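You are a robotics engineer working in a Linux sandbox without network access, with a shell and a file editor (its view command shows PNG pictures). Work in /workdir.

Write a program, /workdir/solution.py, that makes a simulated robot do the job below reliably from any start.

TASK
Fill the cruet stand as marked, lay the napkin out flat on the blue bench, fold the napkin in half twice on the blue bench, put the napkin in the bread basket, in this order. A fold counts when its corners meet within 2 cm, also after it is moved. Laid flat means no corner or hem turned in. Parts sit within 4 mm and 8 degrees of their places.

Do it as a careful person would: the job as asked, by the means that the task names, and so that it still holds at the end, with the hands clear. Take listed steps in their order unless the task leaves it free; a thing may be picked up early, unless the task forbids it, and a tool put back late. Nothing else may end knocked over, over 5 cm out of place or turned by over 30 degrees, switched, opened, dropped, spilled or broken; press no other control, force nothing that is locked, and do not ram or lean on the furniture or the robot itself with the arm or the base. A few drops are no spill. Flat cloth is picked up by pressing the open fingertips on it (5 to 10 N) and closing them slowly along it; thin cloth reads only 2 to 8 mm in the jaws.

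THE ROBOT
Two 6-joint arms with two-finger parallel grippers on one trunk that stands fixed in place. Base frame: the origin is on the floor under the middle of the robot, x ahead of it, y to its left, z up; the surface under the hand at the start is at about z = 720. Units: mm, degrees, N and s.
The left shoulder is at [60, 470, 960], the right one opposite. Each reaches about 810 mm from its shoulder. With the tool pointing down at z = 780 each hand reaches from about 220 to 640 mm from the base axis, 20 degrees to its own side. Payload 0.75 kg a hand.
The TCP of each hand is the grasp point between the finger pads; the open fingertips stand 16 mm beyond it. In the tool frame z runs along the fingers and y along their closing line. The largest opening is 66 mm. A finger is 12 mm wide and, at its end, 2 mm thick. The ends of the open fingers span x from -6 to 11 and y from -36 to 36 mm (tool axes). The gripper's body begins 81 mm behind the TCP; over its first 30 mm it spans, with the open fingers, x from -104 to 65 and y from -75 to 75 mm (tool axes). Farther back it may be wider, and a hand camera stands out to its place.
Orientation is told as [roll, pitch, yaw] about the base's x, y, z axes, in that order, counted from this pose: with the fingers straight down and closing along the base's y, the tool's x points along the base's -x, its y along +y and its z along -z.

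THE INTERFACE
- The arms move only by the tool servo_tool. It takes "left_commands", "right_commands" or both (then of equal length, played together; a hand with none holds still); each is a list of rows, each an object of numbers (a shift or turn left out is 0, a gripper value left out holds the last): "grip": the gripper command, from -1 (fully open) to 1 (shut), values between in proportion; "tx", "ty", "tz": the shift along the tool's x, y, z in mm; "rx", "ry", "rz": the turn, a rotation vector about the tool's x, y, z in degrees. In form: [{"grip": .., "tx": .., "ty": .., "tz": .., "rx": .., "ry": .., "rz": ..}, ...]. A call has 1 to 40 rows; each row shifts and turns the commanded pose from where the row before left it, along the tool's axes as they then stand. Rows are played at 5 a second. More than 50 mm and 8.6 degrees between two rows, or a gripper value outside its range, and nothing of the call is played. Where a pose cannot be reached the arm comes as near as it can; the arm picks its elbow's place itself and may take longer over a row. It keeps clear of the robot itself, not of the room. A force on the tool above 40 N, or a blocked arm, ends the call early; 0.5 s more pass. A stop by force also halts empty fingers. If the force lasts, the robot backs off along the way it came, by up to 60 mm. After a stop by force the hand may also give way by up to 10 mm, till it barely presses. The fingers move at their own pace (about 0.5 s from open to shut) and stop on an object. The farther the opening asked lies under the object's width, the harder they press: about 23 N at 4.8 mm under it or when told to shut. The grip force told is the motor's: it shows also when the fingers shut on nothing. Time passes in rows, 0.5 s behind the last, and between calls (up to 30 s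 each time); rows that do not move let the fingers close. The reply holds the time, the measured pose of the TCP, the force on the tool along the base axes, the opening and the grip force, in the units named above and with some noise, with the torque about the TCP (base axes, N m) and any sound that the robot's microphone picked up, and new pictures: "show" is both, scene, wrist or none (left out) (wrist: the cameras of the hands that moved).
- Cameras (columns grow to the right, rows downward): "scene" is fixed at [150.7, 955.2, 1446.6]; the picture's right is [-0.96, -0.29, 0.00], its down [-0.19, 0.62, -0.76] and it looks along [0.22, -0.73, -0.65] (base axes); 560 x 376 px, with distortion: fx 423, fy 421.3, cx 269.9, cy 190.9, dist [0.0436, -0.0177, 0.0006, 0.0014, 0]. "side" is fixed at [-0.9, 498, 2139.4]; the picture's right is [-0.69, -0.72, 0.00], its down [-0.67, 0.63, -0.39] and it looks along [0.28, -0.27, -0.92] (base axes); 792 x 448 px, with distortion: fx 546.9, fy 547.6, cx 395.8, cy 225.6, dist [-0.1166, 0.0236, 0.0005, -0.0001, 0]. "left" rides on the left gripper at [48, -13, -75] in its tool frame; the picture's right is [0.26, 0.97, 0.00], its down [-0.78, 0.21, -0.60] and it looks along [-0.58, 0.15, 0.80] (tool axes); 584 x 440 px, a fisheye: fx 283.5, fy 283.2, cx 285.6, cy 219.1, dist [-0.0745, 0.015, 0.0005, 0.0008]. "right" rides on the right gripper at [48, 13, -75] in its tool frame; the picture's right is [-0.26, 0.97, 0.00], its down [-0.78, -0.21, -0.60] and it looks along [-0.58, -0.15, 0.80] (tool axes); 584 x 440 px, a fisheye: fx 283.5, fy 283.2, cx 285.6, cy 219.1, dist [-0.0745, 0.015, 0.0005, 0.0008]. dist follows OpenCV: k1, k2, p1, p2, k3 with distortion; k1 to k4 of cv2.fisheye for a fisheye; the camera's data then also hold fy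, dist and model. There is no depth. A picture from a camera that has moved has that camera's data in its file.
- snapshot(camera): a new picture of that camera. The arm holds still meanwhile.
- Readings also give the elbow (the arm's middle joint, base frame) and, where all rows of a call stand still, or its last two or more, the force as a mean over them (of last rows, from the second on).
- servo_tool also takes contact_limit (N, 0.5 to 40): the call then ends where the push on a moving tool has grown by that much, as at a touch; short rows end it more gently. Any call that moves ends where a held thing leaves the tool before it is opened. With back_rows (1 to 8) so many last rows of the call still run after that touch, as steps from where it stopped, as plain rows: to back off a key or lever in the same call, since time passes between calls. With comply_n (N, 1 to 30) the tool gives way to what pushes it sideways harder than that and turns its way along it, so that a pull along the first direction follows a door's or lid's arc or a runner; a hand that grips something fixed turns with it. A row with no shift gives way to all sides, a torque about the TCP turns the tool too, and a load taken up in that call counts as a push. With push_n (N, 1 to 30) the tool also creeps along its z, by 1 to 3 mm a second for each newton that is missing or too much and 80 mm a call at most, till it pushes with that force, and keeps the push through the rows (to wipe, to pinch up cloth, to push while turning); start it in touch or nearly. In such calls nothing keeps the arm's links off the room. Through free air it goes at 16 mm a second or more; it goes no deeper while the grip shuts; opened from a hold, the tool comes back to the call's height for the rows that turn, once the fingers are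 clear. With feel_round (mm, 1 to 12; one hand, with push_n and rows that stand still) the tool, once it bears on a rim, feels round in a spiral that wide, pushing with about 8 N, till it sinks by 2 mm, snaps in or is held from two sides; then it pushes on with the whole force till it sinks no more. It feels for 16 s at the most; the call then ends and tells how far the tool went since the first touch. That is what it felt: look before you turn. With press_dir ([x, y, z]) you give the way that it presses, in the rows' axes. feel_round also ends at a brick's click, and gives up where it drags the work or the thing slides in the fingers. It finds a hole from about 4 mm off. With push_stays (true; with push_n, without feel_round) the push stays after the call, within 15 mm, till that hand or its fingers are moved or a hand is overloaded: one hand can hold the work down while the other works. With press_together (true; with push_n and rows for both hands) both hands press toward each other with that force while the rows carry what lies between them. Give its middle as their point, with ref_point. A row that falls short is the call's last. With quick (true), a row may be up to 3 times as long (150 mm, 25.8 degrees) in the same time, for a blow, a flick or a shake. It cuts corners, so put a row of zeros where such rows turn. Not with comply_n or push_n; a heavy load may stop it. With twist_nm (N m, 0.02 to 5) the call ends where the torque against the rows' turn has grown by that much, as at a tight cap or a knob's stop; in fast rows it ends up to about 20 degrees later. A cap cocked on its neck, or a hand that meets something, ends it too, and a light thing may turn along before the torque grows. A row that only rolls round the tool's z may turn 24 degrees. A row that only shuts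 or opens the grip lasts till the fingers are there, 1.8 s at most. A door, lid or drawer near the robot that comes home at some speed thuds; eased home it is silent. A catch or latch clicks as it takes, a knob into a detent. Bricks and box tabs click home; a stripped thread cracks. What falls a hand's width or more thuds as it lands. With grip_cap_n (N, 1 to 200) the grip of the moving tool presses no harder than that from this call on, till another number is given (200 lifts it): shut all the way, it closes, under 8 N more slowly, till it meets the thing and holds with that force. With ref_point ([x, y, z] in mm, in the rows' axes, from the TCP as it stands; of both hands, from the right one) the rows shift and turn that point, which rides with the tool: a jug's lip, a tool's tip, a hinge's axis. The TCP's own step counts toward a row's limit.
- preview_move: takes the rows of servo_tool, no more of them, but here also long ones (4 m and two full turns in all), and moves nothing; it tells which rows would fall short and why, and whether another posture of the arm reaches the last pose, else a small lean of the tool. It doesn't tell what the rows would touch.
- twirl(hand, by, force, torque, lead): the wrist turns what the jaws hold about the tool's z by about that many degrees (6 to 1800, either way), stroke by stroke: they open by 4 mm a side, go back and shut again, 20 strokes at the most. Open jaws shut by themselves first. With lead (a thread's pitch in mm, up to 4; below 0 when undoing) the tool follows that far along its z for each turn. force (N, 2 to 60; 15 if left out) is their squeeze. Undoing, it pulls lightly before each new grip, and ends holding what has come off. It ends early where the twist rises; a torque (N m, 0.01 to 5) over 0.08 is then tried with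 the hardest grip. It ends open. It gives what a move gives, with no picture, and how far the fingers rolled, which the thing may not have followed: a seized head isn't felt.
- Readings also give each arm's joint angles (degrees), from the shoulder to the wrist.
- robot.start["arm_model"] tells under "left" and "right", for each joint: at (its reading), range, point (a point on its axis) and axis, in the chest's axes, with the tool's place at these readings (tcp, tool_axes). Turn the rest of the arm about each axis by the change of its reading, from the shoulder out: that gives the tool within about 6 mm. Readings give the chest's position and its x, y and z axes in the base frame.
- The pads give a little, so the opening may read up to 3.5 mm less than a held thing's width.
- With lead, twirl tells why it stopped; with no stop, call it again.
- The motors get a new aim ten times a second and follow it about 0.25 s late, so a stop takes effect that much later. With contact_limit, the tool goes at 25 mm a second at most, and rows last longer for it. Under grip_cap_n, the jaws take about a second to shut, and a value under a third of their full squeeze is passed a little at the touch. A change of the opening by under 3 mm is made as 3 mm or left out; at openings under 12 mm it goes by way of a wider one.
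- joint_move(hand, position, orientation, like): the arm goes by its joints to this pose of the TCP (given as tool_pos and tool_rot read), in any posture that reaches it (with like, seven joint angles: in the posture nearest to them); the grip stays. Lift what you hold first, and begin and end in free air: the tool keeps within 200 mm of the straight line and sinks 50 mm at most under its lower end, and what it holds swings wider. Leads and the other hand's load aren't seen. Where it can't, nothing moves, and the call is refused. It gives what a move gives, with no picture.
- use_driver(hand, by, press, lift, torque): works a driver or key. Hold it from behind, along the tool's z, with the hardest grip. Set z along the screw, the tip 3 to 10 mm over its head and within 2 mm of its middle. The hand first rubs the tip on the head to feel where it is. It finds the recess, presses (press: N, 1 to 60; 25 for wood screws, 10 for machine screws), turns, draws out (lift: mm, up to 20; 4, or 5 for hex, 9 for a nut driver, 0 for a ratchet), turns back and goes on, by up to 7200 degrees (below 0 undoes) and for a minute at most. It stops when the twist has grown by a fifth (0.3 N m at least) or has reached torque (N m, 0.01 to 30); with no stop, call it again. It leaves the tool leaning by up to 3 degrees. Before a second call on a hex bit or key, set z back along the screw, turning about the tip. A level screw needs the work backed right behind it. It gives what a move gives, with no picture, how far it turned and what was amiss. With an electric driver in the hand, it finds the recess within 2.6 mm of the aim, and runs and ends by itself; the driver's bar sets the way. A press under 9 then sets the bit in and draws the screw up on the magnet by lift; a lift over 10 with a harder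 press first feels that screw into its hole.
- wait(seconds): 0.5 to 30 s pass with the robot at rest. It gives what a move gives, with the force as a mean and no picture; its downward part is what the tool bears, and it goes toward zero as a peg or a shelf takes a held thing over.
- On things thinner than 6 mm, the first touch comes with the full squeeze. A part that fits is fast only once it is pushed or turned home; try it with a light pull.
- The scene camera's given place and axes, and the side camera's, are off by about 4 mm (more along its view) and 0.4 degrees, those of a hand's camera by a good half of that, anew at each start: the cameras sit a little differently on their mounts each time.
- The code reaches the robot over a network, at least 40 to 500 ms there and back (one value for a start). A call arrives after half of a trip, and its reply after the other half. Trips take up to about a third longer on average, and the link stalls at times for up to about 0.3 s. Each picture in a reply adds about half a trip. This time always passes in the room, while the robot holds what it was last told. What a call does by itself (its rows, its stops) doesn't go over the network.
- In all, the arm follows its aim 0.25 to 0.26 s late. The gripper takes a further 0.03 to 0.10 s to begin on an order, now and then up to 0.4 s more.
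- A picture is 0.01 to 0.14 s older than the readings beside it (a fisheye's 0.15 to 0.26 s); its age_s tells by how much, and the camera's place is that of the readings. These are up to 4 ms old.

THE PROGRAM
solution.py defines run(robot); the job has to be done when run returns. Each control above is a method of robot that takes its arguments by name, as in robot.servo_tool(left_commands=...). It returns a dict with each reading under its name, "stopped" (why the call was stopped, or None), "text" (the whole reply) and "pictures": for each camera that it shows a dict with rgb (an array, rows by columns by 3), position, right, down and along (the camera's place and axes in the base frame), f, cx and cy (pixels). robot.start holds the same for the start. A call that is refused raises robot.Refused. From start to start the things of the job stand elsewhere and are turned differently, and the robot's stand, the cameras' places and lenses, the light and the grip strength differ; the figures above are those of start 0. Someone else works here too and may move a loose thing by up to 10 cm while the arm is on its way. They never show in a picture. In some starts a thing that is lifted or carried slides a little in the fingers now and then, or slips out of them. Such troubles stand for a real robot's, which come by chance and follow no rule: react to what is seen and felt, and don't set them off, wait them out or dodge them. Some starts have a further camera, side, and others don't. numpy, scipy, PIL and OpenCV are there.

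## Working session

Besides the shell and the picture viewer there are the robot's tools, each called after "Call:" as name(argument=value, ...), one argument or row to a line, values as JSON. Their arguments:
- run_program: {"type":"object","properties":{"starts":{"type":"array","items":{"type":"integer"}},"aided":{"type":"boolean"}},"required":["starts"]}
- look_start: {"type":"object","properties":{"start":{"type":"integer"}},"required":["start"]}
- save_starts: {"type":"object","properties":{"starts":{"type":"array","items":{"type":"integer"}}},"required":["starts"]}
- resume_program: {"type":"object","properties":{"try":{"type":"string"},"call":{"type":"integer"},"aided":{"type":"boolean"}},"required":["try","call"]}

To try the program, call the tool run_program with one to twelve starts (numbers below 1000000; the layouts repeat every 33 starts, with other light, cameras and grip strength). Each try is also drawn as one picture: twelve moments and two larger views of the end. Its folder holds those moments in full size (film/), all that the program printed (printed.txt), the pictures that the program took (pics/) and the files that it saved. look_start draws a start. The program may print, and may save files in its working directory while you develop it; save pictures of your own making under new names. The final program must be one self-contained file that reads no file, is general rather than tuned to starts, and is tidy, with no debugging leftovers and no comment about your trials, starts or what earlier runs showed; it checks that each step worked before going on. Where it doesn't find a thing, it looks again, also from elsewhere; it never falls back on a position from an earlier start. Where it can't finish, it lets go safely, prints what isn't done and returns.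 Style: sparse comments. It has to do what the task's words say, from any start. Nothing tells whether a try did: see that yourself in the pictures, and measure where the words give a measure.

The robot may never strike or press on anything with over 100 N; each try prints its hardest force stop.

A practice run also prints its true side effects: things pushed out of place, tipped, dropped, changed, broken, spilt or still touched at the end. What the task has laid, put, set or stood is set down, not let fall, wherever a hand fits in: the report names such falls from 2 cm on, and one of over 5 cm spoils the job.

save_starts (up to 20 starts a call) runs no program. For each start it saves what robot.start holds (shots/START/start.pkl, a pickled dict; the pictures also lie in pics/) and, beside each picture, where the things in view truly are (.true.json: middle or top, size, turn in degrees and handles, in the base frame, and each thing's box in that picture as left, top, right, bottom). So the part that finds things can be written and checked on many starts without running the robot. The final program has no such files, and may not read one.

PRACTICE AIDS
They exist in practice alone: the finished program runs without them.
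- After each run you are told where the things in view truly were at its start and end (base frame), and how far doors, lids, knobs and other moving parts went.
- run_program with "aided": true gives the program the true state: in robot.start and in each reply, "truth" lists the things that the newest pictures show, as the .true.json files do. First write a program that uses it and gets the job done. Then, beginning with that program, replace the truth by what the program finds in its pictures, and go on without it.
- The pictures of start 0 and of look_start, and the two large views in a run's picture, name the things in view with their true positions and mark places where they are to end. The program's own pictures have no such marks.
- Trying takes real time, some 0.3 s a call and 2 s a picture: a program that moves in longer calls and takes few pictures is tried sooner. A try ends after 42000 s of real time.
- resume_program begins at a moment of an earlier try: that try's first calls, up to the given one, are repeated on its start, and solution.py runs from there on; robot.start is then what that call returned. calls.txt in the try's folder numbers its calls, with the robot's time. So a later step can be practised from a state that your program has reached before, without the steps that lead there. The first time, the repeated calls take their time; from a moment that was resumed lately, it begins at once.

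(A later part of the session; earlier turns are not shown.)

```bash
cd /workdir/dev; wc -l parts/*.py; cat parts/75_scoop.py
```

```text
   398 parts/10_base.py
   253 parts/20_stand.py
   173 parts/30_room.py
   243 parts/40_things.py
   160 parts/50_survey.py
    86 parts/52_mover.py
   463 parts/55_fill.py
   279 parts/60_napkin.py
   580 parts/70_cloth.py
   303 parts/75_scoop.py
   151 parts/80_job.py
  3089 total


# ---------------------------------------------------------------- taking several layers by their faces

SLOPE, FLIP = 38.0, 165.0
ARCH, GATHER = 62.0, 17.0
FINGER = 4.0  # how far the fingertips' middle lies from the tool's axis
OVER_RIM = [(35, 85, 45), (-25, 92, 45), (-70, 82, 45), (-110, 62, 45), (-160, 40, 48)]  # before the rim, up, slope


def sloped(arm, tip, way, slope, flip=0, width=0):
    """The pose that slopes down along a heading, rolled about its axis, with its lower fingertip at a point."""
    yaw = way + 90 * arm.side
    axes = tool_axes([arm.side * (slope - 90), 0, yaw]) @ about_z(-arm.side * flip)
    return tipped(tip + width / 2 * axes[:, 1] * np.sign(axes[2, 1]), axes, yaw + arm.side * flip)


def cloth_at(view, points):
    """Which points show cloth, in a patch that holds some bench too."""
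    rgb = sample(smooth(view, 0.8), view.project(points))
    red, warm, _ = hues(rgb)
    least = max(np.percentile(warm, 10) + 0.12, -0.05)
    cloth = rgb[..., 0] - rgb[..., 2] > least * (rgb[..., 0] + rgb[..., 2]) + 6
    cloth &= rgb[..., 0] > 0.2 * rgb[cloth].max(initial=0)
    patches, count = ndimage.label(ndimage.binary_opening(cloth, np.ones((3, 3))))
    if not count:
        raise Mishap("the napkin's hem was not found")
    return patches == 1 + np.argmax(ndimage.sum(red, patches, 1 + np.arange(count)))


class Scoop:
    """An edge that a hand takes from outside; places count from a corner along it, inward and up."""

    def __init__(self, arm, corner, along, middle, gape=40, deep=24):
        self.arm, self.corner, self.along, self.gape, self.deep = arm, corner, unit(along), gape, deep
        across = toward(heading(along) + 90)
        self.inward = across * np.sign(across @ (middle - corner))
        self.axes = np.array([[*self.along, 0], [*self.inward, 0], UP])
        self.grasp = 40.0

    def point(self, *place):
        return at_height(self.corner, BENCH_Z) + np.stack(np.broadcast_arrays(*place), -1) @ self.axes

    def place(self, point):
        return (point - self.point(0, 0, 0)) @ self.axes.T

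    def pose(self, inside, height, width=0, flip=0, slope=SLOPE, ahead=0):
        return sloped(self.arm, self.point(self.grasp + ahead, inside, height), heading(self.inward), slope, flip, width)

    def fingertip(self):
        pose = self.arm.pose()
        closing = tool_axes(pose[3:])[:, 1]
        return self.place(tip_of(pose) - self.arm.width / 2 * closing * np.sign(closing[2]))

    def find_corner(self, view, size=36):
        """The place of the cloth's corner."""
        steps = np.arange(size, -20, -0.5)
        score = (cloth_at(view, self.point(steps[:, None], steps, 3)) - 0.5).cumsum(0).cumsum(1)
        print("corner", steps[list(np.unravel_index(score.argmax(), score.shape))])
        return np.minimum(steps[list(np.unravel_index(score.argmax(), score.shape))], 20)

    def follow_corner(self, view):
        self.corner = self.point(*self.find_corner(view), 0)[:2]

    def edge(self, view):
        """The cloth's lower edge, taken to rise upright from where it lies on the bench."""
        points = self.point(np.arange(-20, 100.0)[:, None], np.arange(-15, 24, 0.5), 1)
        cloth = cloth_at(view, points)
        if cloth.any(1).sum() < 50:
            raise Mishap("the napkin's hem was not found")
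        seen, eye = self.place(points[np.arange(len(points)), cloth.argmax(1)][cloth.any(1)]), self.place(view.position)
        seen = seen[np.argmin(seen[:10, 1] + 0.5 * seen[:10, 0]):]
        return eye + (seen - eye) * (np.percentile(seen[:, 1], 20) - eye[1]) / (seen - eye)[:, 1:2]


def mouth(edge):
    """Where a finger finds the most room under an edge, and that room."""
    places = edge[0, 0] + np.arange(75)
    heights = np.interp(places, edge[:, 0], edge[:, 2])
    feet = [np.argmin(heights[:25] + 0.1 * places[:25]), 40 + np.argmin(heights[40:] + 0.1 * places[40:])]
    heights -= np.polyval(np.polyfit(places[feet], heights[feet], 1), places)
    room = ndimage.minimum_filter1d(heights, 11)
    best = 14 + np.argmax((room + 0.5 * ndimage.uniform_filter1d(heights, 11))[14:60])
    return places[best] + 1, room[best]


class Folder:
    def __init__(self, hands):
        self.hands, self.rig, self.survey, self.room = hands, hands.rig, hands.survey, hands.room

    def together(self, scoops, route, speed, width=None, **options):
        grips = None if width is None else {scoop.arm: grip_for(width) for scoop in scoops}
        if self.rig.move({scoop.arm: route(scoop) for scoop in scoops}, speed, grips, **options):
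            raise Mishap("the napkin could not be carried")

    def jaws(self, scoops, pose, first, last):
        """Opens or shuts the jaws while the lower finger stays."""
        widths = np.r_[np.linspace(first, last, int(abs(last - first) / 7) + 2)[1:], last]
        self.rig.play({scoop.arm: [pose(scoop, width) for width in widths] for scoop in scoops},
                      {scoop.arm: [grip_for(width) for width in widths] for scoop in scoops})

    def slide_in(self, scoop, clear=2.0, level_till=6):
        """Feels for the bench beside the cloth and leads the lower finger in just clear of it; returns its height."""
        self.together([scoop], lambda s: [s.pose(-18, 5, s.gape)], 100, scoop.gape)
        self.rig.settle([scoop.arm], 1.5, 3)
        self.together([scoop], lambda s: [s.pose(-18, -4, s.gape)], 20, pressing=True)
        floor, trim = scoop.fingertip()[2], 1.0
        for inside in (-16, -12, -8, -4, *range(0, scoop.deep + 1, 6)):
            height = floor + clear + max(inside - level_till, 0) / 10
            self.rig.move({scoop.arm: [scoop.pose(inside, height + trim, scoop.gape)]}, 40, pressing=True)
            _, reached, up = scoop.fingertip()
            trim += 0.5 * (height - up) + 0.5 * (inside - reached > 2)
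            print((scoop.fingertip() - [scoop.grasp, inside, floor]).round(1).tolist(), end=" ")
        self.debug("under", [scoop])
        return floor

    def clamp(self, scoop, height):
        self.together([scoop], lambda s: [s.pose(s.deep, height, s.gape)], 50)
        self.jaws([scoop], lambda s, width: s.pose(s.deep, height, width), scoop.gape, 0)
        print("clamp", scoop.arm.width, scoop.fingertip())
        self.debug("clamped", [scoop])
        return scoop.arm.width

    def take_hems(self, scoop, aside):
        """Clamps the strip's open corner while the other hand arches the hems; tells whether it has both layers."""
        rig, hands, arm, other = self.rig, self.hands, scoop.arm, self.rig.other(scoop.arm)
        over = lambda *place: sloped(other, scoop.point(48 + aside, *place), heading(-scoop.inward), 52, -90)
        rig.travel({arm: [scoop.pose(-26, 14, scoop.gape)], other: [over(45, 50)]}, 120, {other: grip_for(ARCH)})
        scoop.follow_corner(rig.look(arm))
        rig.travel({arm: [scoop.pose(-30, 6, scoop.gape)], other: [over(28, 14)]}, 90)
        rig.settle([other], 1.5, 3)
        hands.touch_down({other: over(28, 6)}, 10)
        for gather in (GATHER, GATHER + 6, GATHER + 12):
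            hands.work_jaws({other: other.goal}, {other: 1.6 * scoop.along}, ARCH - gather)
            self.debug("arched", [scoop])
            edge = scoop.edge(rig.look(arm))
            place, room = mouth(edge)
            print("mouth", edge[0], place, room)
            if room > 2.5:
                break
        scoop.corner, scoop.grasp = scoop.point(0, min(edge[0, 1], 4), 0)[:2], place + FINGER
        floor = self.slide_in(scoop, 0.5) if room > 2.5 else None
        hands.work_jaws({other: other.goal}, {other: 1.2 * scoop.along}, ARCH)
        scoop.grasp = 28
        place = (-28, 50) if floor is None else (scoop.deep, floor + 3)
        self.together([scoop], lambda s: [s.pose(*place, s.gape, ahead=-3)], 30)
        self.debug("slid", [scoop])
        hands.unload([other])
        rig.travel({other: [over(46, 18), over(95, 75)]}, 100)
        if floor is None:
            return False
        self.clamp(scoop, floor + 3)
        end = scoop.find_corner(rig.look(arm), 45)[0]
        scoop.corner, scoop.grasp = scoop.corner + end * scoop.along, scoop.grasp - end
        self.together([scoop], lambda s: [s.pose(s.deep, 45, ahead=12)], 70)
        if self.has_all(scoop):
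            return True
        self.give_back([scoop])
        return False

    def take_crease(self, scoop):
        """Clamps the crease as near to its end as it can be caught."""
        for scoop.grasp in (24, 40, 60):
            self.together([scoop], lambda s: [s.pose(-16, 80, 0, -45, 46), s.pose(-26, 14, s.gape)], 150, scoop.gape)
            scoop.follow_corner(self.rig.look(scoop.arm))
            if self.clamp(scoop, self.slide_in(scoop) + 3) > 0.6:
                break

    def give_back(self, scoops):
        """Lays lifted edges down where they were."""
        self.together(scoops, lambda s: [s.pose(s.deep, 22, ahead=4), s.pose(s.deep, 9, ahead=-4)], 60)
        self.jaws(scoops, lambda s, width: s.pose(s.deep, 9, width, ahead=-4), 0, 28)
        self.together(scoops, lambda s: [s.pose(-18, 9, 28, ahead=-4), s.pose(-28, 50, 28)], 60)

    def let_go(self, scoop, height, last):
        """Lays a corner down that has been turned over, and draws the finger out from under it."""
        over = lambda inside, height, width: scoop.pose(inside, height, width, FLIP, SLOPE + 5)
        self.together([scoop], lambda s: [over(s.deep, height, 0)], 60, pressing=not last)
        self.rig.settle([scoop.arm], 1.5, 3 * last)
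        self.debug("laid", [scoop])
        self.jaws([scoop], lambda s, width: over(s.deep, height, width), 0, 30)
        self.together([scoop], lambda s: [over(-18, height, 30), over(-28, 70, 30)], 60)

    def withdraw(self, scoops, flip=0):
        self.together(scoops, lambda s: [s.pose(-40, 200, 16, flip * share, ahead=150 - 80 * share - s.grasp)
                                         for share in np.linspace(1, 0, 5)], 200)

    def has_all(self, scoop):
        """Whether no cloth is left lying under a lifted corner."""
        view, points = self.rig.look(scoop.arm), scoop.point(np.arange(0, 21, 2)[:, None], np.arange(4, 25, 2), 2)
        under = np.mean(hues(sample(smooth(view, 1), view.project(points)))[1] > 0)
        print("under", under)
        self.debug("lifted", [scoop])
        return under < 0.04 and scoop.arm.width > 0.6

    def tauten(self, held, drawn):
        """Lifts the clamped end and draws it taut; tells whether it held."""
        for drawn.deep in range(drawn.deep, -20, -7):
            self.together([held, drawn], lambda s: [s.pose(s.deep, 68, ahead=25)], 70, pressing=drawn.deep < 10)
            lag = sum(scoop.fingertip()[1] - scoop.deep for scoop in (held, drawn))
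            print("lag", drawn.deep, lag)
            if drawn.deep < 10 and lag > 4:
                break
        drawn.deep += lag + 3
        return lag > 2

    def take_end(self, creased, open_, aside):
        """Lifts the strip's end by both corners; tells whether all its layers came along."""
        rig, arm = self.rig, open_.arm
        above = sloped(creased.arm, open_.point(48, 100, 180), heading(-open_.inward), 52, -90)
        rig.travel({arm: [open_.pose(*place, 0, -45, 46) for place in ((-70, 200), (-24, 65))],
                    creased.arm: [above, raised(above, -60)]}, 220, {arm: grip_for(open_.gape)})
        if not self.take_hems(open_, aside):
            return False
        self.together([open_], lambda s: [s.pose(s.deep, 10, ahead=-2)], 70)
        self.take_crease(creased)
        if self.tauten(open_, creased) and self.has_all(open_) and creased.arm.width > 0.6:
            return True
        self.give_back([creased, open_])
        return False

    def arc(self, start, end, share):
        """A pose on the way of a corner that is turned over onto another; halfway the hand lies level."""
        ahead, high = (1 - np.cos(np.pi * share)) / 2, np.sin(np.pi * share)
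        first, last = start.point(start.grasp, start.deep, 16), end.point(end.grasp + 14, end.deep, 32)
        tip = first + ahead * (last - first) + (153 - start.grasp) * high * UP
        for slope in np.arange(SLOPE + 5 * share - 40 * high ** 2, 50, 2):
            pose = sloped(start.arm, tip, heading(start.inward), slope, FLIP * share)
            if self.room.clearance(start.arm, pose, 0) > 15:
                break
        return pose

    def fold_over(self, napkin, aside):
        """Turns the near end of the strip over onto its far end; returns the open corner that it covered, if any."""
        rig = self.rig
        far_left, near_left, near_right, far_right = napkin.upright
        sides = (rig.left, near_left, far_left, 40, 12), (rig.right, near_right, far_right, 28, 24)
        ends = {Scoop(arm, near, far - near, napkin.middle, *bite): Scoop(arm, far, near - far, napkin.middle)
                for arm, near, far, *bite in sides}
        creased, open_ = ends
        if not self.take_end(creased, open_, aside):
            self.withdraw(ends)
            return None
        for start, end in ends.items():
            end.grasp, end.deep = start.grasp + 3, start.deep
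        span = lambda scoops: np.subtract(*(s.point(s.grasp, s.deep, 0)[:2] for s in scoops)) @ open_.inward
        ends[creased].deep += span(ends.values()) - span(ends)
        print("left", ends[creased].deep)
        self.together(ends, lambda s: [self.arc(s, ends[s], share / 12) for share in range(3, 13)], 110, pressing=True)
        self.debug("over", ends.values())
        for end in ends.values():
            end.corner = end.corner + end.find_corner(rig.look(end.arm))[0] * end.along
        self.together(ends.values(), lambda s: [s.pose(s.deep, 26, 0, FLIP, SLOPE + 5)], 60, pressing=True)
        print("tips", [(end.fingertip() - [end.grasp, end.deep, 26]).round(1) for end in ends.values()])
        self.let_go(ends[creased], 22, False)
        self.let_go(ends[open_], 12, True)
        self.withdraw(list(ends.values()), FLIP)
        return ends[open_]

    def turn_stack(self, napkin):
        """Slides the stack under the open fingertips till its crease, which lies near, faces the basket."""
        hands, arm, basket = self.hands, self.rig.right, self.room.basket
        _, left, right, _ = napkin.upright
        inward = heading(left - right) - 90
        holds = [hold for _, hold in hands.holds(arm, napkin.middle, inward - 45, 66, tilts=2)]
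        hold = min(holds, key=lambda hold: abs(hold.yaw - 45) - abs(hold.pitch))
        spin, shift = wrap(basket[2] + 90 - inward), basket[:2] + 355 * toward(basket[2] + 90) - hold.point
        route = np.array([hold.pose(hold.point + share * shift, 2, share * spin, (1 - share) * hold.pitch)
                          for share in np.linspace(0, 1, 7)])
        hands.approach({arm: raised(route[0], 18)}, 66)
        self.rig.settle([arm], 2, 2)
        pressed = hands.touch_down({arm: route[0]}, 6)[arm] - route[0]
        self.rig.move({arm: route[1:] + pressed}, 40, pressing=True)
        hands.lift_off([arm])

    def stow(self, napkin, aside, thickness):
        """Draws the stack by its crease over the rim into the basket; tells whether it got hold of it."""
        arm, basket = self.rig.right, self.room.basket
        _, _, near, far = napkin.upright
        crease = Scoop(arm, near, far - near, napkin.middle)
        rim = Scoop(arm, basket[:2] + BASKET_HALF * toward(basket[2] + 90), toward(basket[2]), napkin.middle)
        crease.grasp, rim.grasp = norm(far - near) / 2 + aside, aside
        self.together([crease], lambda s: [s.pose(-16, height, s.gape) for height in (200, 20)], 160, crease.gape)
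        self.slide_in(crease, 0, 16)
        if self.clamp(crease, 16) < thickness:
            self.give_back([crease])
            return False
        route = [crease.pose(crease.deep, 45)] + [rim.pose(*step[:2], slope=step[2]) for step in OVER_RIM]
        self.together([rim], lambda s: route + [s.pose(-186, 24, slope=58)], 70)
        self.debug("laid")  # dev
        self.jaws([rim], lambda s, width: s.pose(-186, 22, width, slope=62), 0, 18)
        self.together([rim], lambda s: [s.pose(*at, 18, slope=72) for at in ((-200, 28), (-210, 45), (-210, 100))], 50)
        return True

    def see_stowed(self):
        arm, basket = self.rig.right, self.room.basket
        pose = viewpoint(arm, at_height(basket, BASKET_FLOOR), basket[2], 5, 330)
        napkin = Napkin([self.survey.see(arm, pose + [aside, 0, 0, 0, 0, 0]) for aside in (-40, 40)],
                        self.room, BASKET_FLOOR + 6)
        if napkin.area < 0.08 * SIDE ** 2 or not self.room.in_basket(napkin.outline):
            raise Mishap("the napkin is not in the basket")
        self.hands.debug("stowed", napkin)
        return napkin
```

```bash
cd /workdir/dev; cat parts/80_job.py; cat ../solution.py; cat x_e2.py; cat x_a3.py
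```

```text
# ---------------------------------------------------------------- the job

ATTEMPTS = 20
CREEP = 3.0  # how far the strip's resting end is drawn aside by the second fold
STRIP_SPREAD, STACK_SPREAD = 13.0, 17.0  # how far apart the layers' corners may be reckoned to lie


def require(condition, trouble):
    if not condition:
        raise Mishap(trouble)


class Attempt:
    """One go at folding and stowing the flat napkin.

    Offsets tell how far corners stand back from the outermost one, across the first fold and along it.
    """

    def __init__(self, folder):
        self.folder, self.hands, self.survey = folder, folder.hands, folder.survey
        self.tip = self.weave = self.overhangs = self.upper = self.lower = self.bottom = None

    def top_offset(self, napkin, index, signs, z=BENCH_Z + 4):
        self.tip, offset = self.hands.inspect(napkin, index, signs, z)
        return offset

    def judge(self, offsets, most):
        spread = max(norm(np.subtract(a, b)) for a, b in itertools.combinations(offsets, 2))
        print("JUDGE", np.round(offsets, 1).tolist(), spread.round(1))
        require(spread < most, "the napkin's corners do not meet")

    def judge_stack(self, top):
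        second = np.where(np.minimum(top, self.bottom) > 3, 0, top + self.upper)
        self.judge([top, second, self.bottom, self.bottom + self.lower], STACK_SPREAD)

    def fold_once(self, flat):
        self.weave = flat.weave()
        self.overhangs = self.hands.halve(flat)

    def check_strip(self):
        strip = self.hands.see("fold1")
        self.tip = strip.upright[3]
        require(strip.is_strip(), "the first fold is crooked")
        self.upper = self.top_offset(strip, 2, self.weave[::-1] * [-1, 1])[::-1]
        self.lower = np.maximum(self.top_offset(strip, 3, self.weave), [self.overhangs[0], 0.75 * self.upper[1]])
        self.judge([[0, 0], self.upper, self.lower, [max(self.overhangs[1], 0), 0]], STRIP_SPREAD)
        return strip

    def fold_again(self):
        for aside in (0, 8, -5, 13):
            covered = self.folder.fold_over(self.check_strip(), aside)
            if covered:
                break
        require(covered, "the strip's layers were not all caught")
        square = self.hands.see("fold2")
        require(square.is_square(), "the second fold is crooked")
        top = self.top_offset(square, 3, -self.weave)
        print("covered", covered.corner, self.tip)
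        self.bottom = np.maximum(-covered.place(at_height(self.tip, BENCH_Z))[1::-1] - [CREEP, 0], 0)
        self.judge_stack(top)
        return square

    def stow(self, square):
        self.survey.park(self.hands.rig.left)
        self.survey.see_basket()
        self.folder.turn_stack(square)
        for aside, thickness in ((0, 2.35), (12, 2.35), (-12, 2.35), (6, 1.7), (-6, 1.7)):
            square = self.hands.see("turned")
            self.tip = square.upright[0]
            require(square.is_square(), "the folds came open")
            if self.folder.stow(square, aside, thickness):
                break
        square = self.folder.see_stowed()
        self.tip = square.upright[0]
        require(square.is_square(), "the folds came open")
        self.judge_stack(self.top_offset(square, 0, -self.weave, BASKET_FLOOR + 5))


class Job:
    def __init__(self, robot):
        self.rig = Rig(robot)
        self.survey = Survey(self.rig)
        self.mover = Mover(self.rig, self.survey)
        self.filler = Filler(self.rig, self.survey, self.mover)
        self.hands = Hands(self.rig, self.survey)
        self.folder = Folder(self.hands)

    def do_napkin(self):
        tip = None
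        for _ in range(ATTEMPTS):
            attempt = Attempt(self.folder)
            try:
                attempt.fold_once(self.hands.flatten(() if tip is None else self.hands.undo(tip)))
                return attempt.stow(attempt.fold_again())
            except Mishap as mishap:
                print("mishap", mishap)
                self.hands.put_down()
                tip = attempt.tip
        raise Unfinished("the napkin is not folded in the basket")

    def clear_bench(self):
        self.survey.park(self.rig.left)
        self.survey.see_basket()
        self.survey.park(self.rig.right)
        self.survey.find_stand()
        self.mover.make_room()

    def free_hands(self):
        if self.filler.held:
            self.filler.recover()
        self.hands.put_down()

    def attempt(self, step):
        """Carries out a step, beginning it again after a mishap."""
        for _ in range(3):
            try:
                return step()
            except Mishap as mishap:
                trouble = mishap
                with contextlib.suppress(Mishap):
                    self.free_hands()
        raise Unfinished(trouble)

    def finish(self):
        self.mover.put_back()
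        self.folder.see_stowed()
        self.survey.park(self.rig.right)

    def give_up(self, troubles):
        for step in (self.free_hands, self.mover.put_back):
            with contextlib.suppress(*troubles):
                step()


def run(robot):
    job = Job(robot)
    steps = {"filling the cruet stand": lambda: job.filler.fill(job.survey.begin()),
             "making room on the bench": job.clear_bench,
             "spreading and folding the napkin and putting it in the basket": job.do_napkin,
             "putting the stand and the basket back": job.finish}
    troubles = (Unfinished, Mishap, robot.Refused, ValueError, IndexError, cv2.error)
    for index, step in enumerate(steps.values()):
        try:
            job.attempt(step)
        except troubles as trouble:
            job.give_up(troubles)
            print("Stopped: %s. Not done: %s." % (trouble, "; ".join(list(steps)[index:])))  # keep
            return
    print("The cruet stand is filled and the folded napkin is in the bread basket.")  # keep
import sys; sys.path.insert(0,'/workdir/dev')
from x_e2 import run
from x_a3 import *
from x_k import stereo
import traceback, sol
Room.doubtful={}
def prepare(D,END,steer=True):
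    g=D.g; hooks(D,('arched','clamped','over','laid')); D.says=('pinched',); dbg=D.H.debug; now=lambda:g.reply['time_s']; st={}
    def debug(tag,N=None,marks=()):
        if tag=='args': return save('args%02d.pkl'%D.k,marks)
        if tag=='near':
            print('pic%d near'%D.k); return stereo(D,*marks,st['tag'],st.get('oc'))
        dbg(tag,N,marks)
        if N is not None: st['tag']=tag; st['oc']=inside(D.t['own_corners'],*D.ref) if D.aided and D.t else None
        if tag=='look' and now()>END+(120 if N.area>.85*SIDE**2 else 0): raise Unfinished('dev time')
    D.H.debug=debug
    def worst():
        oc=st['oc']; d=np.sort(norm(oc[:,None]-oc),1); return d[:,1 if st['tag']=='fold1' else 3].max()
    def require(c,t):
        w=worst(); print('RESULT',st['tag'],round(w),bool(c),t)
        if (not c if 'caught' in t or not steer else w>(19 if st['tag']=='fold1' else 27)): raise Mishap(t)
    sol.require=require
def run(robot,END=1450):
    D=Dev(robot); g,S,F,J=D.g,D.S,D.F,D.J; prepare(D,END); stow=Attempt.stow
    def again(a,s):
        stow(a,s)
        if g.reply['time_s']<END-200: raise Mishap('once more')
    Attempt.stow=again
    with quiet():
        try:
            if D.label=='start':
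                V=S.begin(); D.mark()
                try: F.fill(V)
                finally: print('SEATED',seated(g))
                D.ck('filled'); J.clear_bench(); D.mark(); D.ck('room')
            J.do_napkin(); J.finish()
        except Exception: traceback.print_exc(file=sys.stdout)
from x_a2 import *
def hooks(D,tags=('arched','slid','clamped','lifted','over','laid')):
    def debug(tag,scoops=()):
        if tag in tags:
            V=[D.g.look(a) for a in D.g.arms]; ks=[copy.copy(s) for s in scoops]
            for k in ks: k.arm=copy.copy(k.arm)
            keepview('near%02d.pkl'%D.k,*V,tag=tag,oc=D.say('pic%d %s'%(D.k,tag)),scoops=ks); D.put(np.hstack([(255*(v.rgb/255.)**.7).astype(np.uint8) for v in V]),tag)
        else: D.say(tag)
    D.K.debug=debug
def second(robot,stow=False):
    D=Dev(robot); hooks(D); N=D.H.see('fold1'); ok=D.K.fold_over(N); N=D.H.see('fold2' if ok else 'fold1')
    if ok and stow: print(D.J.stow(N)[1])
```

```bash
cd /workdir/dev; cat x_a2.py | head -120; sed -n 150,398p parts/10_base.py
```

```text
from x_f import *
def shot(D,tag,*arms):
    V=[D.g.look(a) for a in arms or D.g.arms]; keepview('near%02d.pkl'%D.k,*V,tag=tag,oc=D.say(tag)); D.put(np.hstack([(255*(v.rgb/255.)**.7).astype(np.uint8) for v in V]),tag)
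def probe(robot,last=52,force=10,along=49,inside=25,slope=52,gape=28):
    D=Dev(robot); g,S,H,K=D.g,D.S,D.H,D.K; previews(g)
    N=H.see('fold1'); fl,nl,nr,fr=N.upright; s=Scoop(g.right,nr,fr-nr,N.middle,6); c=Scoop(g.left,nl,fl-nl,N.middle); arm=g.left
    ends={c:Scoop(g.left,fl,nl-fl,N.middle),s:Scoop(g.right,fr,nr-fr,N.middle,6)}
    print('reach',g.right.posture(s.pose(56,0,0,gape)),g.right.posture(ends[s].pose(49,20,10,0,FLIP,43)))
    pose=sloped(arm,s.point(along,inside,6),heading(-s.inward),slope,-90); place=along+(66-last)/2
    g.travel({g.right:[s.pose(place,-70,200,0,-45,46),s.pose(place,-24,65,0,-45,46),s.pose(place,-20,20,gape)],arm:[raised(pose,180),raised(pose,60),raised(pose,20)]},200,{g.right:grip_for(gape),arm:-1})
    g.travel({arm:[raised(pose,8)]},60); g.settle([arm],1.5,3); H.touch_down({arm:pose},force); D.say('down')
    H.work_jaws({arm:arm.goal},{arm:s.along},last); print(arm.width,tip_of(arm.pose()),s.point(place,inside,0)); shot(D,'arched')
    K.together([s],lambda s:[s.pose(place,-16,5,gape)],100); g.settle([s.arm],1.5,3)
    K.together([s],lambda s:[s.pose(place,-16,-4,gape)],20,pressing=True); floor=s.height(); print('floor',floor)
    for i,h in ENTRY:
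        K.together([s],lambda s:[s.pose(place,i,floor+h,gape)],40,pressing=True); x=WHY_(g.reply)
        if x: print(i,x)
    shot(D,'under')
    K.together([s],lambda s:[s.pose(place,DEEP,floor+8,gape)],40); K.jaws([s],lambda s,w:s.pose(place,DEEP,floor+8,w),gape,0); print('clamp',s.arm.width,tip_of(s.arm.pose()),s.point(place,DEEP,8)); shot(D,'clamped')
    H.work_jaws({arm:arm.goal},{arm:np.zeros(2)},66); H.lift_off([arm]); shot(D,'let')
    K.together([c],lambda s:[s.pose(along+4,-14,80,0,-45,46)],150,GAPE); K.slide_in({c:along+4}); K.clamp([c],along); D.ck('held')
    K.together(ends,lambda s:[s.pose(along+23,DEEP,68)],70); shot(D,'lifted'); print([K.left_behind(k) for k in ends])
    sol.FROM_END=along; sol.LANDED=(along-3,19,30)
    K.together(ends,lambda s:[K.arc(s,ends[s],share) for share in np.linspace(0,1,13)[3:]],110); g.settle(g.arms,2,3); shot(D,'over')
    over=lambda s,i,h,w:s.pose(along-3,i,h,w,FLIP,SLOPE+5); e,f=ends.values()
    K.together([e,f],lambda s:[over(s,19,22 if s is e else 12,0)],60); shot(D,'laid')
    K.jaws([e],lambda s,w:over(s,19,22,w),0,30); K.together([e],lambda s:[over(s,-14,24,30),over(s,-25,70,30)],60); D.say('left off')
    K.jaws([f],lambda s,w:over(s,19,12,w),0,30); K.together([f],lambda s:[over(s,-14,12,30),over(s,-25,70,30)],60); shot(D,'right off')
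    K.withdraw([e,f],FLIP); H.see('fold2')

def sample(image, pixels, border=0):
    grid = np.asarray(pixels, np.float32)
    shape = grid.shape[:-1]
    count = int(np.prod(shape))
    flat = np.zeros((-(-count // 1024) * 1024, 2), np.float32)
    flat[:count] = grid.reshape(-1, 2)
    values = cv2.remap(image, flat.reshape(-1, 1024, 2), None, cv2.INTER_LINEAR, borderValue=(border,) * 4)
    return values.reshape((-1,) + image.shape[2:])[:count].reshape(shape + image.shape[2:])


def disc(radius):
    return cv2.getStructuringElement(cv2.MORPH_ELLIPSE, (2 * int(radius) + 1,) * 2)


class Grid:
    """A level raster: rows run along x, columns along y."""

    def __init__(self, low, high, step):
        self.low, self.step = np.array(low, float), step
        self.shape = tuple(np.ceil((np.array(high) - self.low) / step).astype(int))
        self.points = self.point(np.stack(np.indices(self.shape), -1))

    def point(self, cell):
        return self.low + np.asarray(cell) * self.step

    def cell(self, point):
        return (np.asarray(point)[..., :2] - self.low) / self.step

    def read(self, image, points, border=0):
        return sample(image, self.cell(points)[..., ::-1], border)


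# ---------------------------------------------------------------- arms

class Arm:
    """Poses are true ones, as [x, y, z, roll, pitch, yaw] with the yaw not wrapped."""

    def __init__(self, start, name):
        self.name, self.side = name, 1 if name == "left" else -1
        model, used = start["arm_model"][name], [0, 1, 3, 4, 5, 6]
        points = np.array(model["point"])[used] + start["chest position"]
        self.shoulder = points[1]
        self.upper, self.fore = norm(points[2] - points[1]), norm(points[4] - points[2])
        self.hand = norm(np.array(model["tcp"]) + start["chest position"] - points[4])
        self.crank = np.degrees(np.arccos(self.fore / self.upper))
        self.limits = np.array(model["range"])[used]
        self.errors = np.zeros(15)  # joint zeros, the camera's shift and turn on its mount, the shoulder's shift
        self.grip = -1.0
        self.read(start)
        self.command = self.joints - self.lag(self.joints)[0]
        self.goal = self.pose()

    def read(self, reply):
        self.force = np.array(reply[self.name + "_force"], float)
        self.width = reply[self.name + "_grip_width"]
        told = np.array(reply[self.name + "_joint angles"], float)[[0, 1, 3, 4, 5, 6]]
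        fine = self.inverse(np.array(reply[self.name + "_tool_pos"]),
                            tool_axes(reply[self.name + "_tool_rot"]), told)[0]
        self.joints = fine if np.abs(fine - told).max() < 0.5 else told

    def forward(self, q):
        base = about_z(-self.side * q[0])
        fore = base @ about_y(q[1] + q[2])
        axes = fore @ about_z(-self.side * q[3]) @ about_y(q[4]) @ about_z(-self.side * q[5])
        elbow = self.shoulder + self.upper * (base @ about_y(q[1] + self.crank))[:, 2]
        return elbow + self.fore * fore[:, 2] + self.hand * axes[:, 2], axes

    def inverse(self, position, axes, near):
        """Joint angles for a pose, and how many degrees the elbow is from being stretched."""
        wrist = position - self.hand * axes[:, 2] - self.shoulder
        span, azimuth = norm(wrist), heading(wrist)
        cosine = (span ** 2 - self.upper ** 2 - self.fore ** 2) / (2 * self.upper * self.fore)
        bend = np.arccos(np.clip(cosine, -1, 1))
        lift = np.degrees(np.arctan2(norm(wrist[:2]), wrist[2])
                          - np.arctan2(self.fore * np.sin(bend), self.upper + self.fore * np.cos(bend)))
        bend = np.degrees(bend)
        rest = (about_z(azimuth) @ about_y(lift + bend)).T @ axes
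        first, last = heading(rest[:, 2]), heading([-rest[2, 0], rest[2, 1]])
        middle = np.degrees(np.arccos(np.clip(rest[2, 2], -1, 1)))
        options = np.array([[-self.side * azimuth, lift - self.crank, bend + self.crank,
                             -self.side * (first + flip), middle * (1 - flip / 90), -self.side * (last + flip)]
                            for flip in (0, 180)])
        options = near + wrap(options - near)
        q = options[np.argmin(np.abs(options - near)[:, 3:].sum(1))]
        return q, bend - 10 if cosine < 1 else -10 - 100 * (cosine - 1)

    def posture(self, pose, most_twist=100):
        """The usual joint angles for a pose, with the wrist bent downward and its roll told by the yaw."""
        roll = self.side * (pose[5] - heading(pose[:2] - self.shoulder[:2]))
        q, spare = self.solve(pose, np.array([0, 0, 90, 0, 80, roll]))
        if wrap(q[4]) < 0 or abs(q[3]) > 60:
            twist = wrap(q[3] + 180 * (wrap(q[4]) < 0))
            q, spare = self.solve(pose, np.array([0, 0, 90, twist, 60, roll - twist]))
        return q, min(spare, q[4] - 12, most_twist - abs(q[3]))

    def frame(self, joints=None, errors=None):
        errors = self.errors if errors is None else errors
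        position, axes = self.forward((self.joints if joints is None else joints) + errors[:6])
        return position + errors[12:], axes

    def solve(self, pose, near):
        """The readings at which the tool truly has this pose, and how many degrees the joints have to spare."""
        q, spare = self.inverse(pose[:3] - self.errors[12:], tool_axes(pose[3:]), near + self.errors[:6])
        # a stretched elbow may come back bent the wrong way
        q = q - self.errors[:6] + max(0, self.crank + 12 - q[2]) * np.array([0, -0.5, 1, 0, -0.5, 0])
        return q, min(spare, (q - self.limits[:, 0]).min(), (self.limits[:, 1] - q).min(), q[2] - self.crank - 10)

    def pose(self, joints=None):
        joints = self.joints if joints is None else joints
        position, axes = self.frame(joints)
        angles = tool_angles(axes)
        expected = self.side * (joints[5] - joints[0])
        angles[2] = expected + wrap(angles[2] - expected)
        return np.r_[position, angles]

    def lag(self, q):
        """How far the soft joints sag from their command, and how far friction lets them trail it."""
        sines = np.sin(np.radians([q[1] + self.crank, q[1] + q[2], q[1] + q[2] + q[4]]))
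        elbow = 3.0 * sines[1] + 0.65 * sines[2]
        shoulder = 5.4 * sines[0] + elbow
        return (np.array([0, 0.2 * shoulder, 0.12 * elbow, 0, 0, 0]),
                np.array([0.18, 0.5 + 0.11 * abs(shoulder), 0.45, 0.15, 0.25, 0.18]))

    def give(self, force):
        """How far a force on the fingers shifts and turns the tool."""
        here, axes = self.frame()
        slopes = np.array([self.frame(self.joints + step)[0] - here for step in np.eye(6)])
        there, bent = self.frame(self.joints + SOFTNESS * (slopes @ force) * 0.0573)
        return np.r_[there - here, wrap(tool_angles(bent) - tool_angles(axes))]

    def drag(self):
        """Where each joint stands in its friction band: 1 when it is being drawn upward, -1 downward."""
        sag, friction = self.lag(self.joints)
        return (self.command + sag - self.joints) / friction

    def assume(self, drag):
        sag, friction = self.lag(self.joints)
        self.command = self.joints - sag + drag * friction

    def rows(self, poses, grips):
        """Servo rows that lead through the poses; with each, its joint command and how the joints then move."""
        q, drag = self.joints, np.clip(self.drag(), -1, 1)
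        position, axes = self.forward(self.command)
        rows, states, run = [], [], np.zeros(6)
        for pose, grip in zip(poses, grips):
            step = self.solve(pose, q)[0] - q
            q, drag = q + step, np.clip(drag + step / 0.06, -1, 1)
            run = np.where(run * step > 0, run, 0) + step
            sag, friction = self.lag(q)
            aim, aim_axes = self.forward(q - sag + drag * friction)
            shift, twist = axes.T @ (aim - position), turn_of(axes.T @ aim_axes)
            shift, twist = shift * min(1, 49.5 / (norm(shift) + 1e-9)), twist * min(1, 8.5 / (norm(twist) + 1e-9))
            position, axes = position + axes @ shift, axes @ turn(twist)
            rows.append(dict(zip(("tx", "ty", "tz", "rx", "ry", "rz", "grip"), map(float, [*shift, *twist, grip]))))
            states.append((self.inverse(position, axes, q)[0], run))
        return rows, states


def grip_for(width):
    return float(np.clip(1 - width / 33.0, -1, 1))


class Rig:
    def __init__(self, robot):
        self.robot = robot
        self.left, self.right = Arm(robot.start, "left"), Arm(robot.start, "right")
        self.arms = [self.left, self.right]
        self.fixed = [name for name in ("side", "scene") if name in robot.start["pictures"]]
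        self.rested = True

    def other(self, arm):
        return self.right if arm is self.left else self.left

    def note(self, reply):
        self.reply, self.rested = reply, False
        for arm in self.arms:
            arm.read(reply)
        return reply["stopped"]

    def play(self, paths, grips=None, pressing=False, **options):
        """Plays equally long lists of poses, one a row; returns why it was stopped, or None."""
        first, count = 0, len(next(iter(paths.values())))
        grips = {arm: np.broadcast_to((grips or {}).get(arm, arm.grip), count) for arm in paths}
        while first < count:
            last = first + int(np.ceil((count - first) / np.ceil((count - first) / 40)))
            commands, states = {}, {}
            for arm, path in paths.items():
                commands[arm.name + "_commands"], states[arm] = arm.rows(path[first:last], grips[arm][first:last])
            stopped = self.note(self.robot.servo_tool(**commands, **options))
            cut = re.search(r"(?:the arm can:|stopped in) row (\d+)", self.reply["text"])
            if cut:
                last = min(last, first + max(1, int(cut[1])))
            for arm, path in paths.items():
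                (arm.command, run), arm.goal = states[arm][last - first - 1], np.array(path[last - 1])
                arm.grip = float(grips[arm][last - 1])
                if stopped or cut and norm(arm.pose()[:3] - arm.goal[:3]) > 12:
                    arm.command, arm.goal = arm.joints - arm.lag(arm.joints)[0], arm.pose()
                elif not pressing:
                    known = np.where(np.abs(run) > 1, np.sign(run), 0)
                    arm.assume(np.clip(arm.drag(), np.where(known > 0, 0.8, -1.2), np.where(known < 0, -0.8, 1.2)))
            # bunched cloth that settles in the jaws is told as lost
            if stopped and not ("left the tool" in stopped and all(1 < arm.width < 12 for arm in paths)):
                return stopped
            if any(norm(arm.goal[:3] - path[last - 1][:3]) > 60 for arm, path in paths.items()):
                return "out of reach"
            first = last
        return None

    def move(self, routes, speed=170, grips=None, **options):
        """Moves the arms together along straight lines through their waypoints."""
        routes = {arm: np.vstack([arm.goal, np.atleast_2d(route)]) for arm, route in routes.items()}
        paths = {arm: [] for arm in routes}
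        for leg in range(len(next(iter(routes.values()))) - 1):
            steps = np.array([route[leg + 1] - route[leg] for route in routes.values()])
            count = int(max(norm(steps[:, :3]).max() / (speed / 5), norm(steps[:, 3:]).max() / 7)) + 1
            for (arm, route), step in zip(routes.items(), steps):
                paths[arm] += [route[leg] + step * (k + 1) / count for k in range(count)]
        return self.play(paths, grips, **options)

    def travel(self, routes, speed=170, grips=None):
        stopped = self.move(routes, speed, grips)
        if stopped:
            raise Mishap("an arm was stopped on its way: " + stopped)

    def settle(self, arms, within=1.0, tries=4):
        for _ in range(tries):
            off = [arm for arm in arms if norm(arm.pose()[:3] - arm.goal[:3]) > within]
            if not off:
                break
            self.play({arm: [arm.goal] for arm in off})

    def set_grip(self, grips, rows=2, **options):
        commands = {}
        for arm, grip in grips.items():
            commands[arm.name + "_commands"] = [{"grip": float(g)} for g in np.linspace(arm.grip, grip, rows + 1)[1:]]
            arm.grip = grip
        return self.note(self.robot.servo_tool(**commands, **options))

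    def wait(self, seconds):
        self.note(self.robot.wait(seconds=seconds))
        self.rested = True

    def look(self, camera):
        arm = camera if isinstance(camera, Arm) else None
        if arm and not self.rested:
            self.wait(0.5)
        name = arm.name if arm else camera
        return View(self.robot.snapshot(camera=name)["pictures"][name], arm)
```

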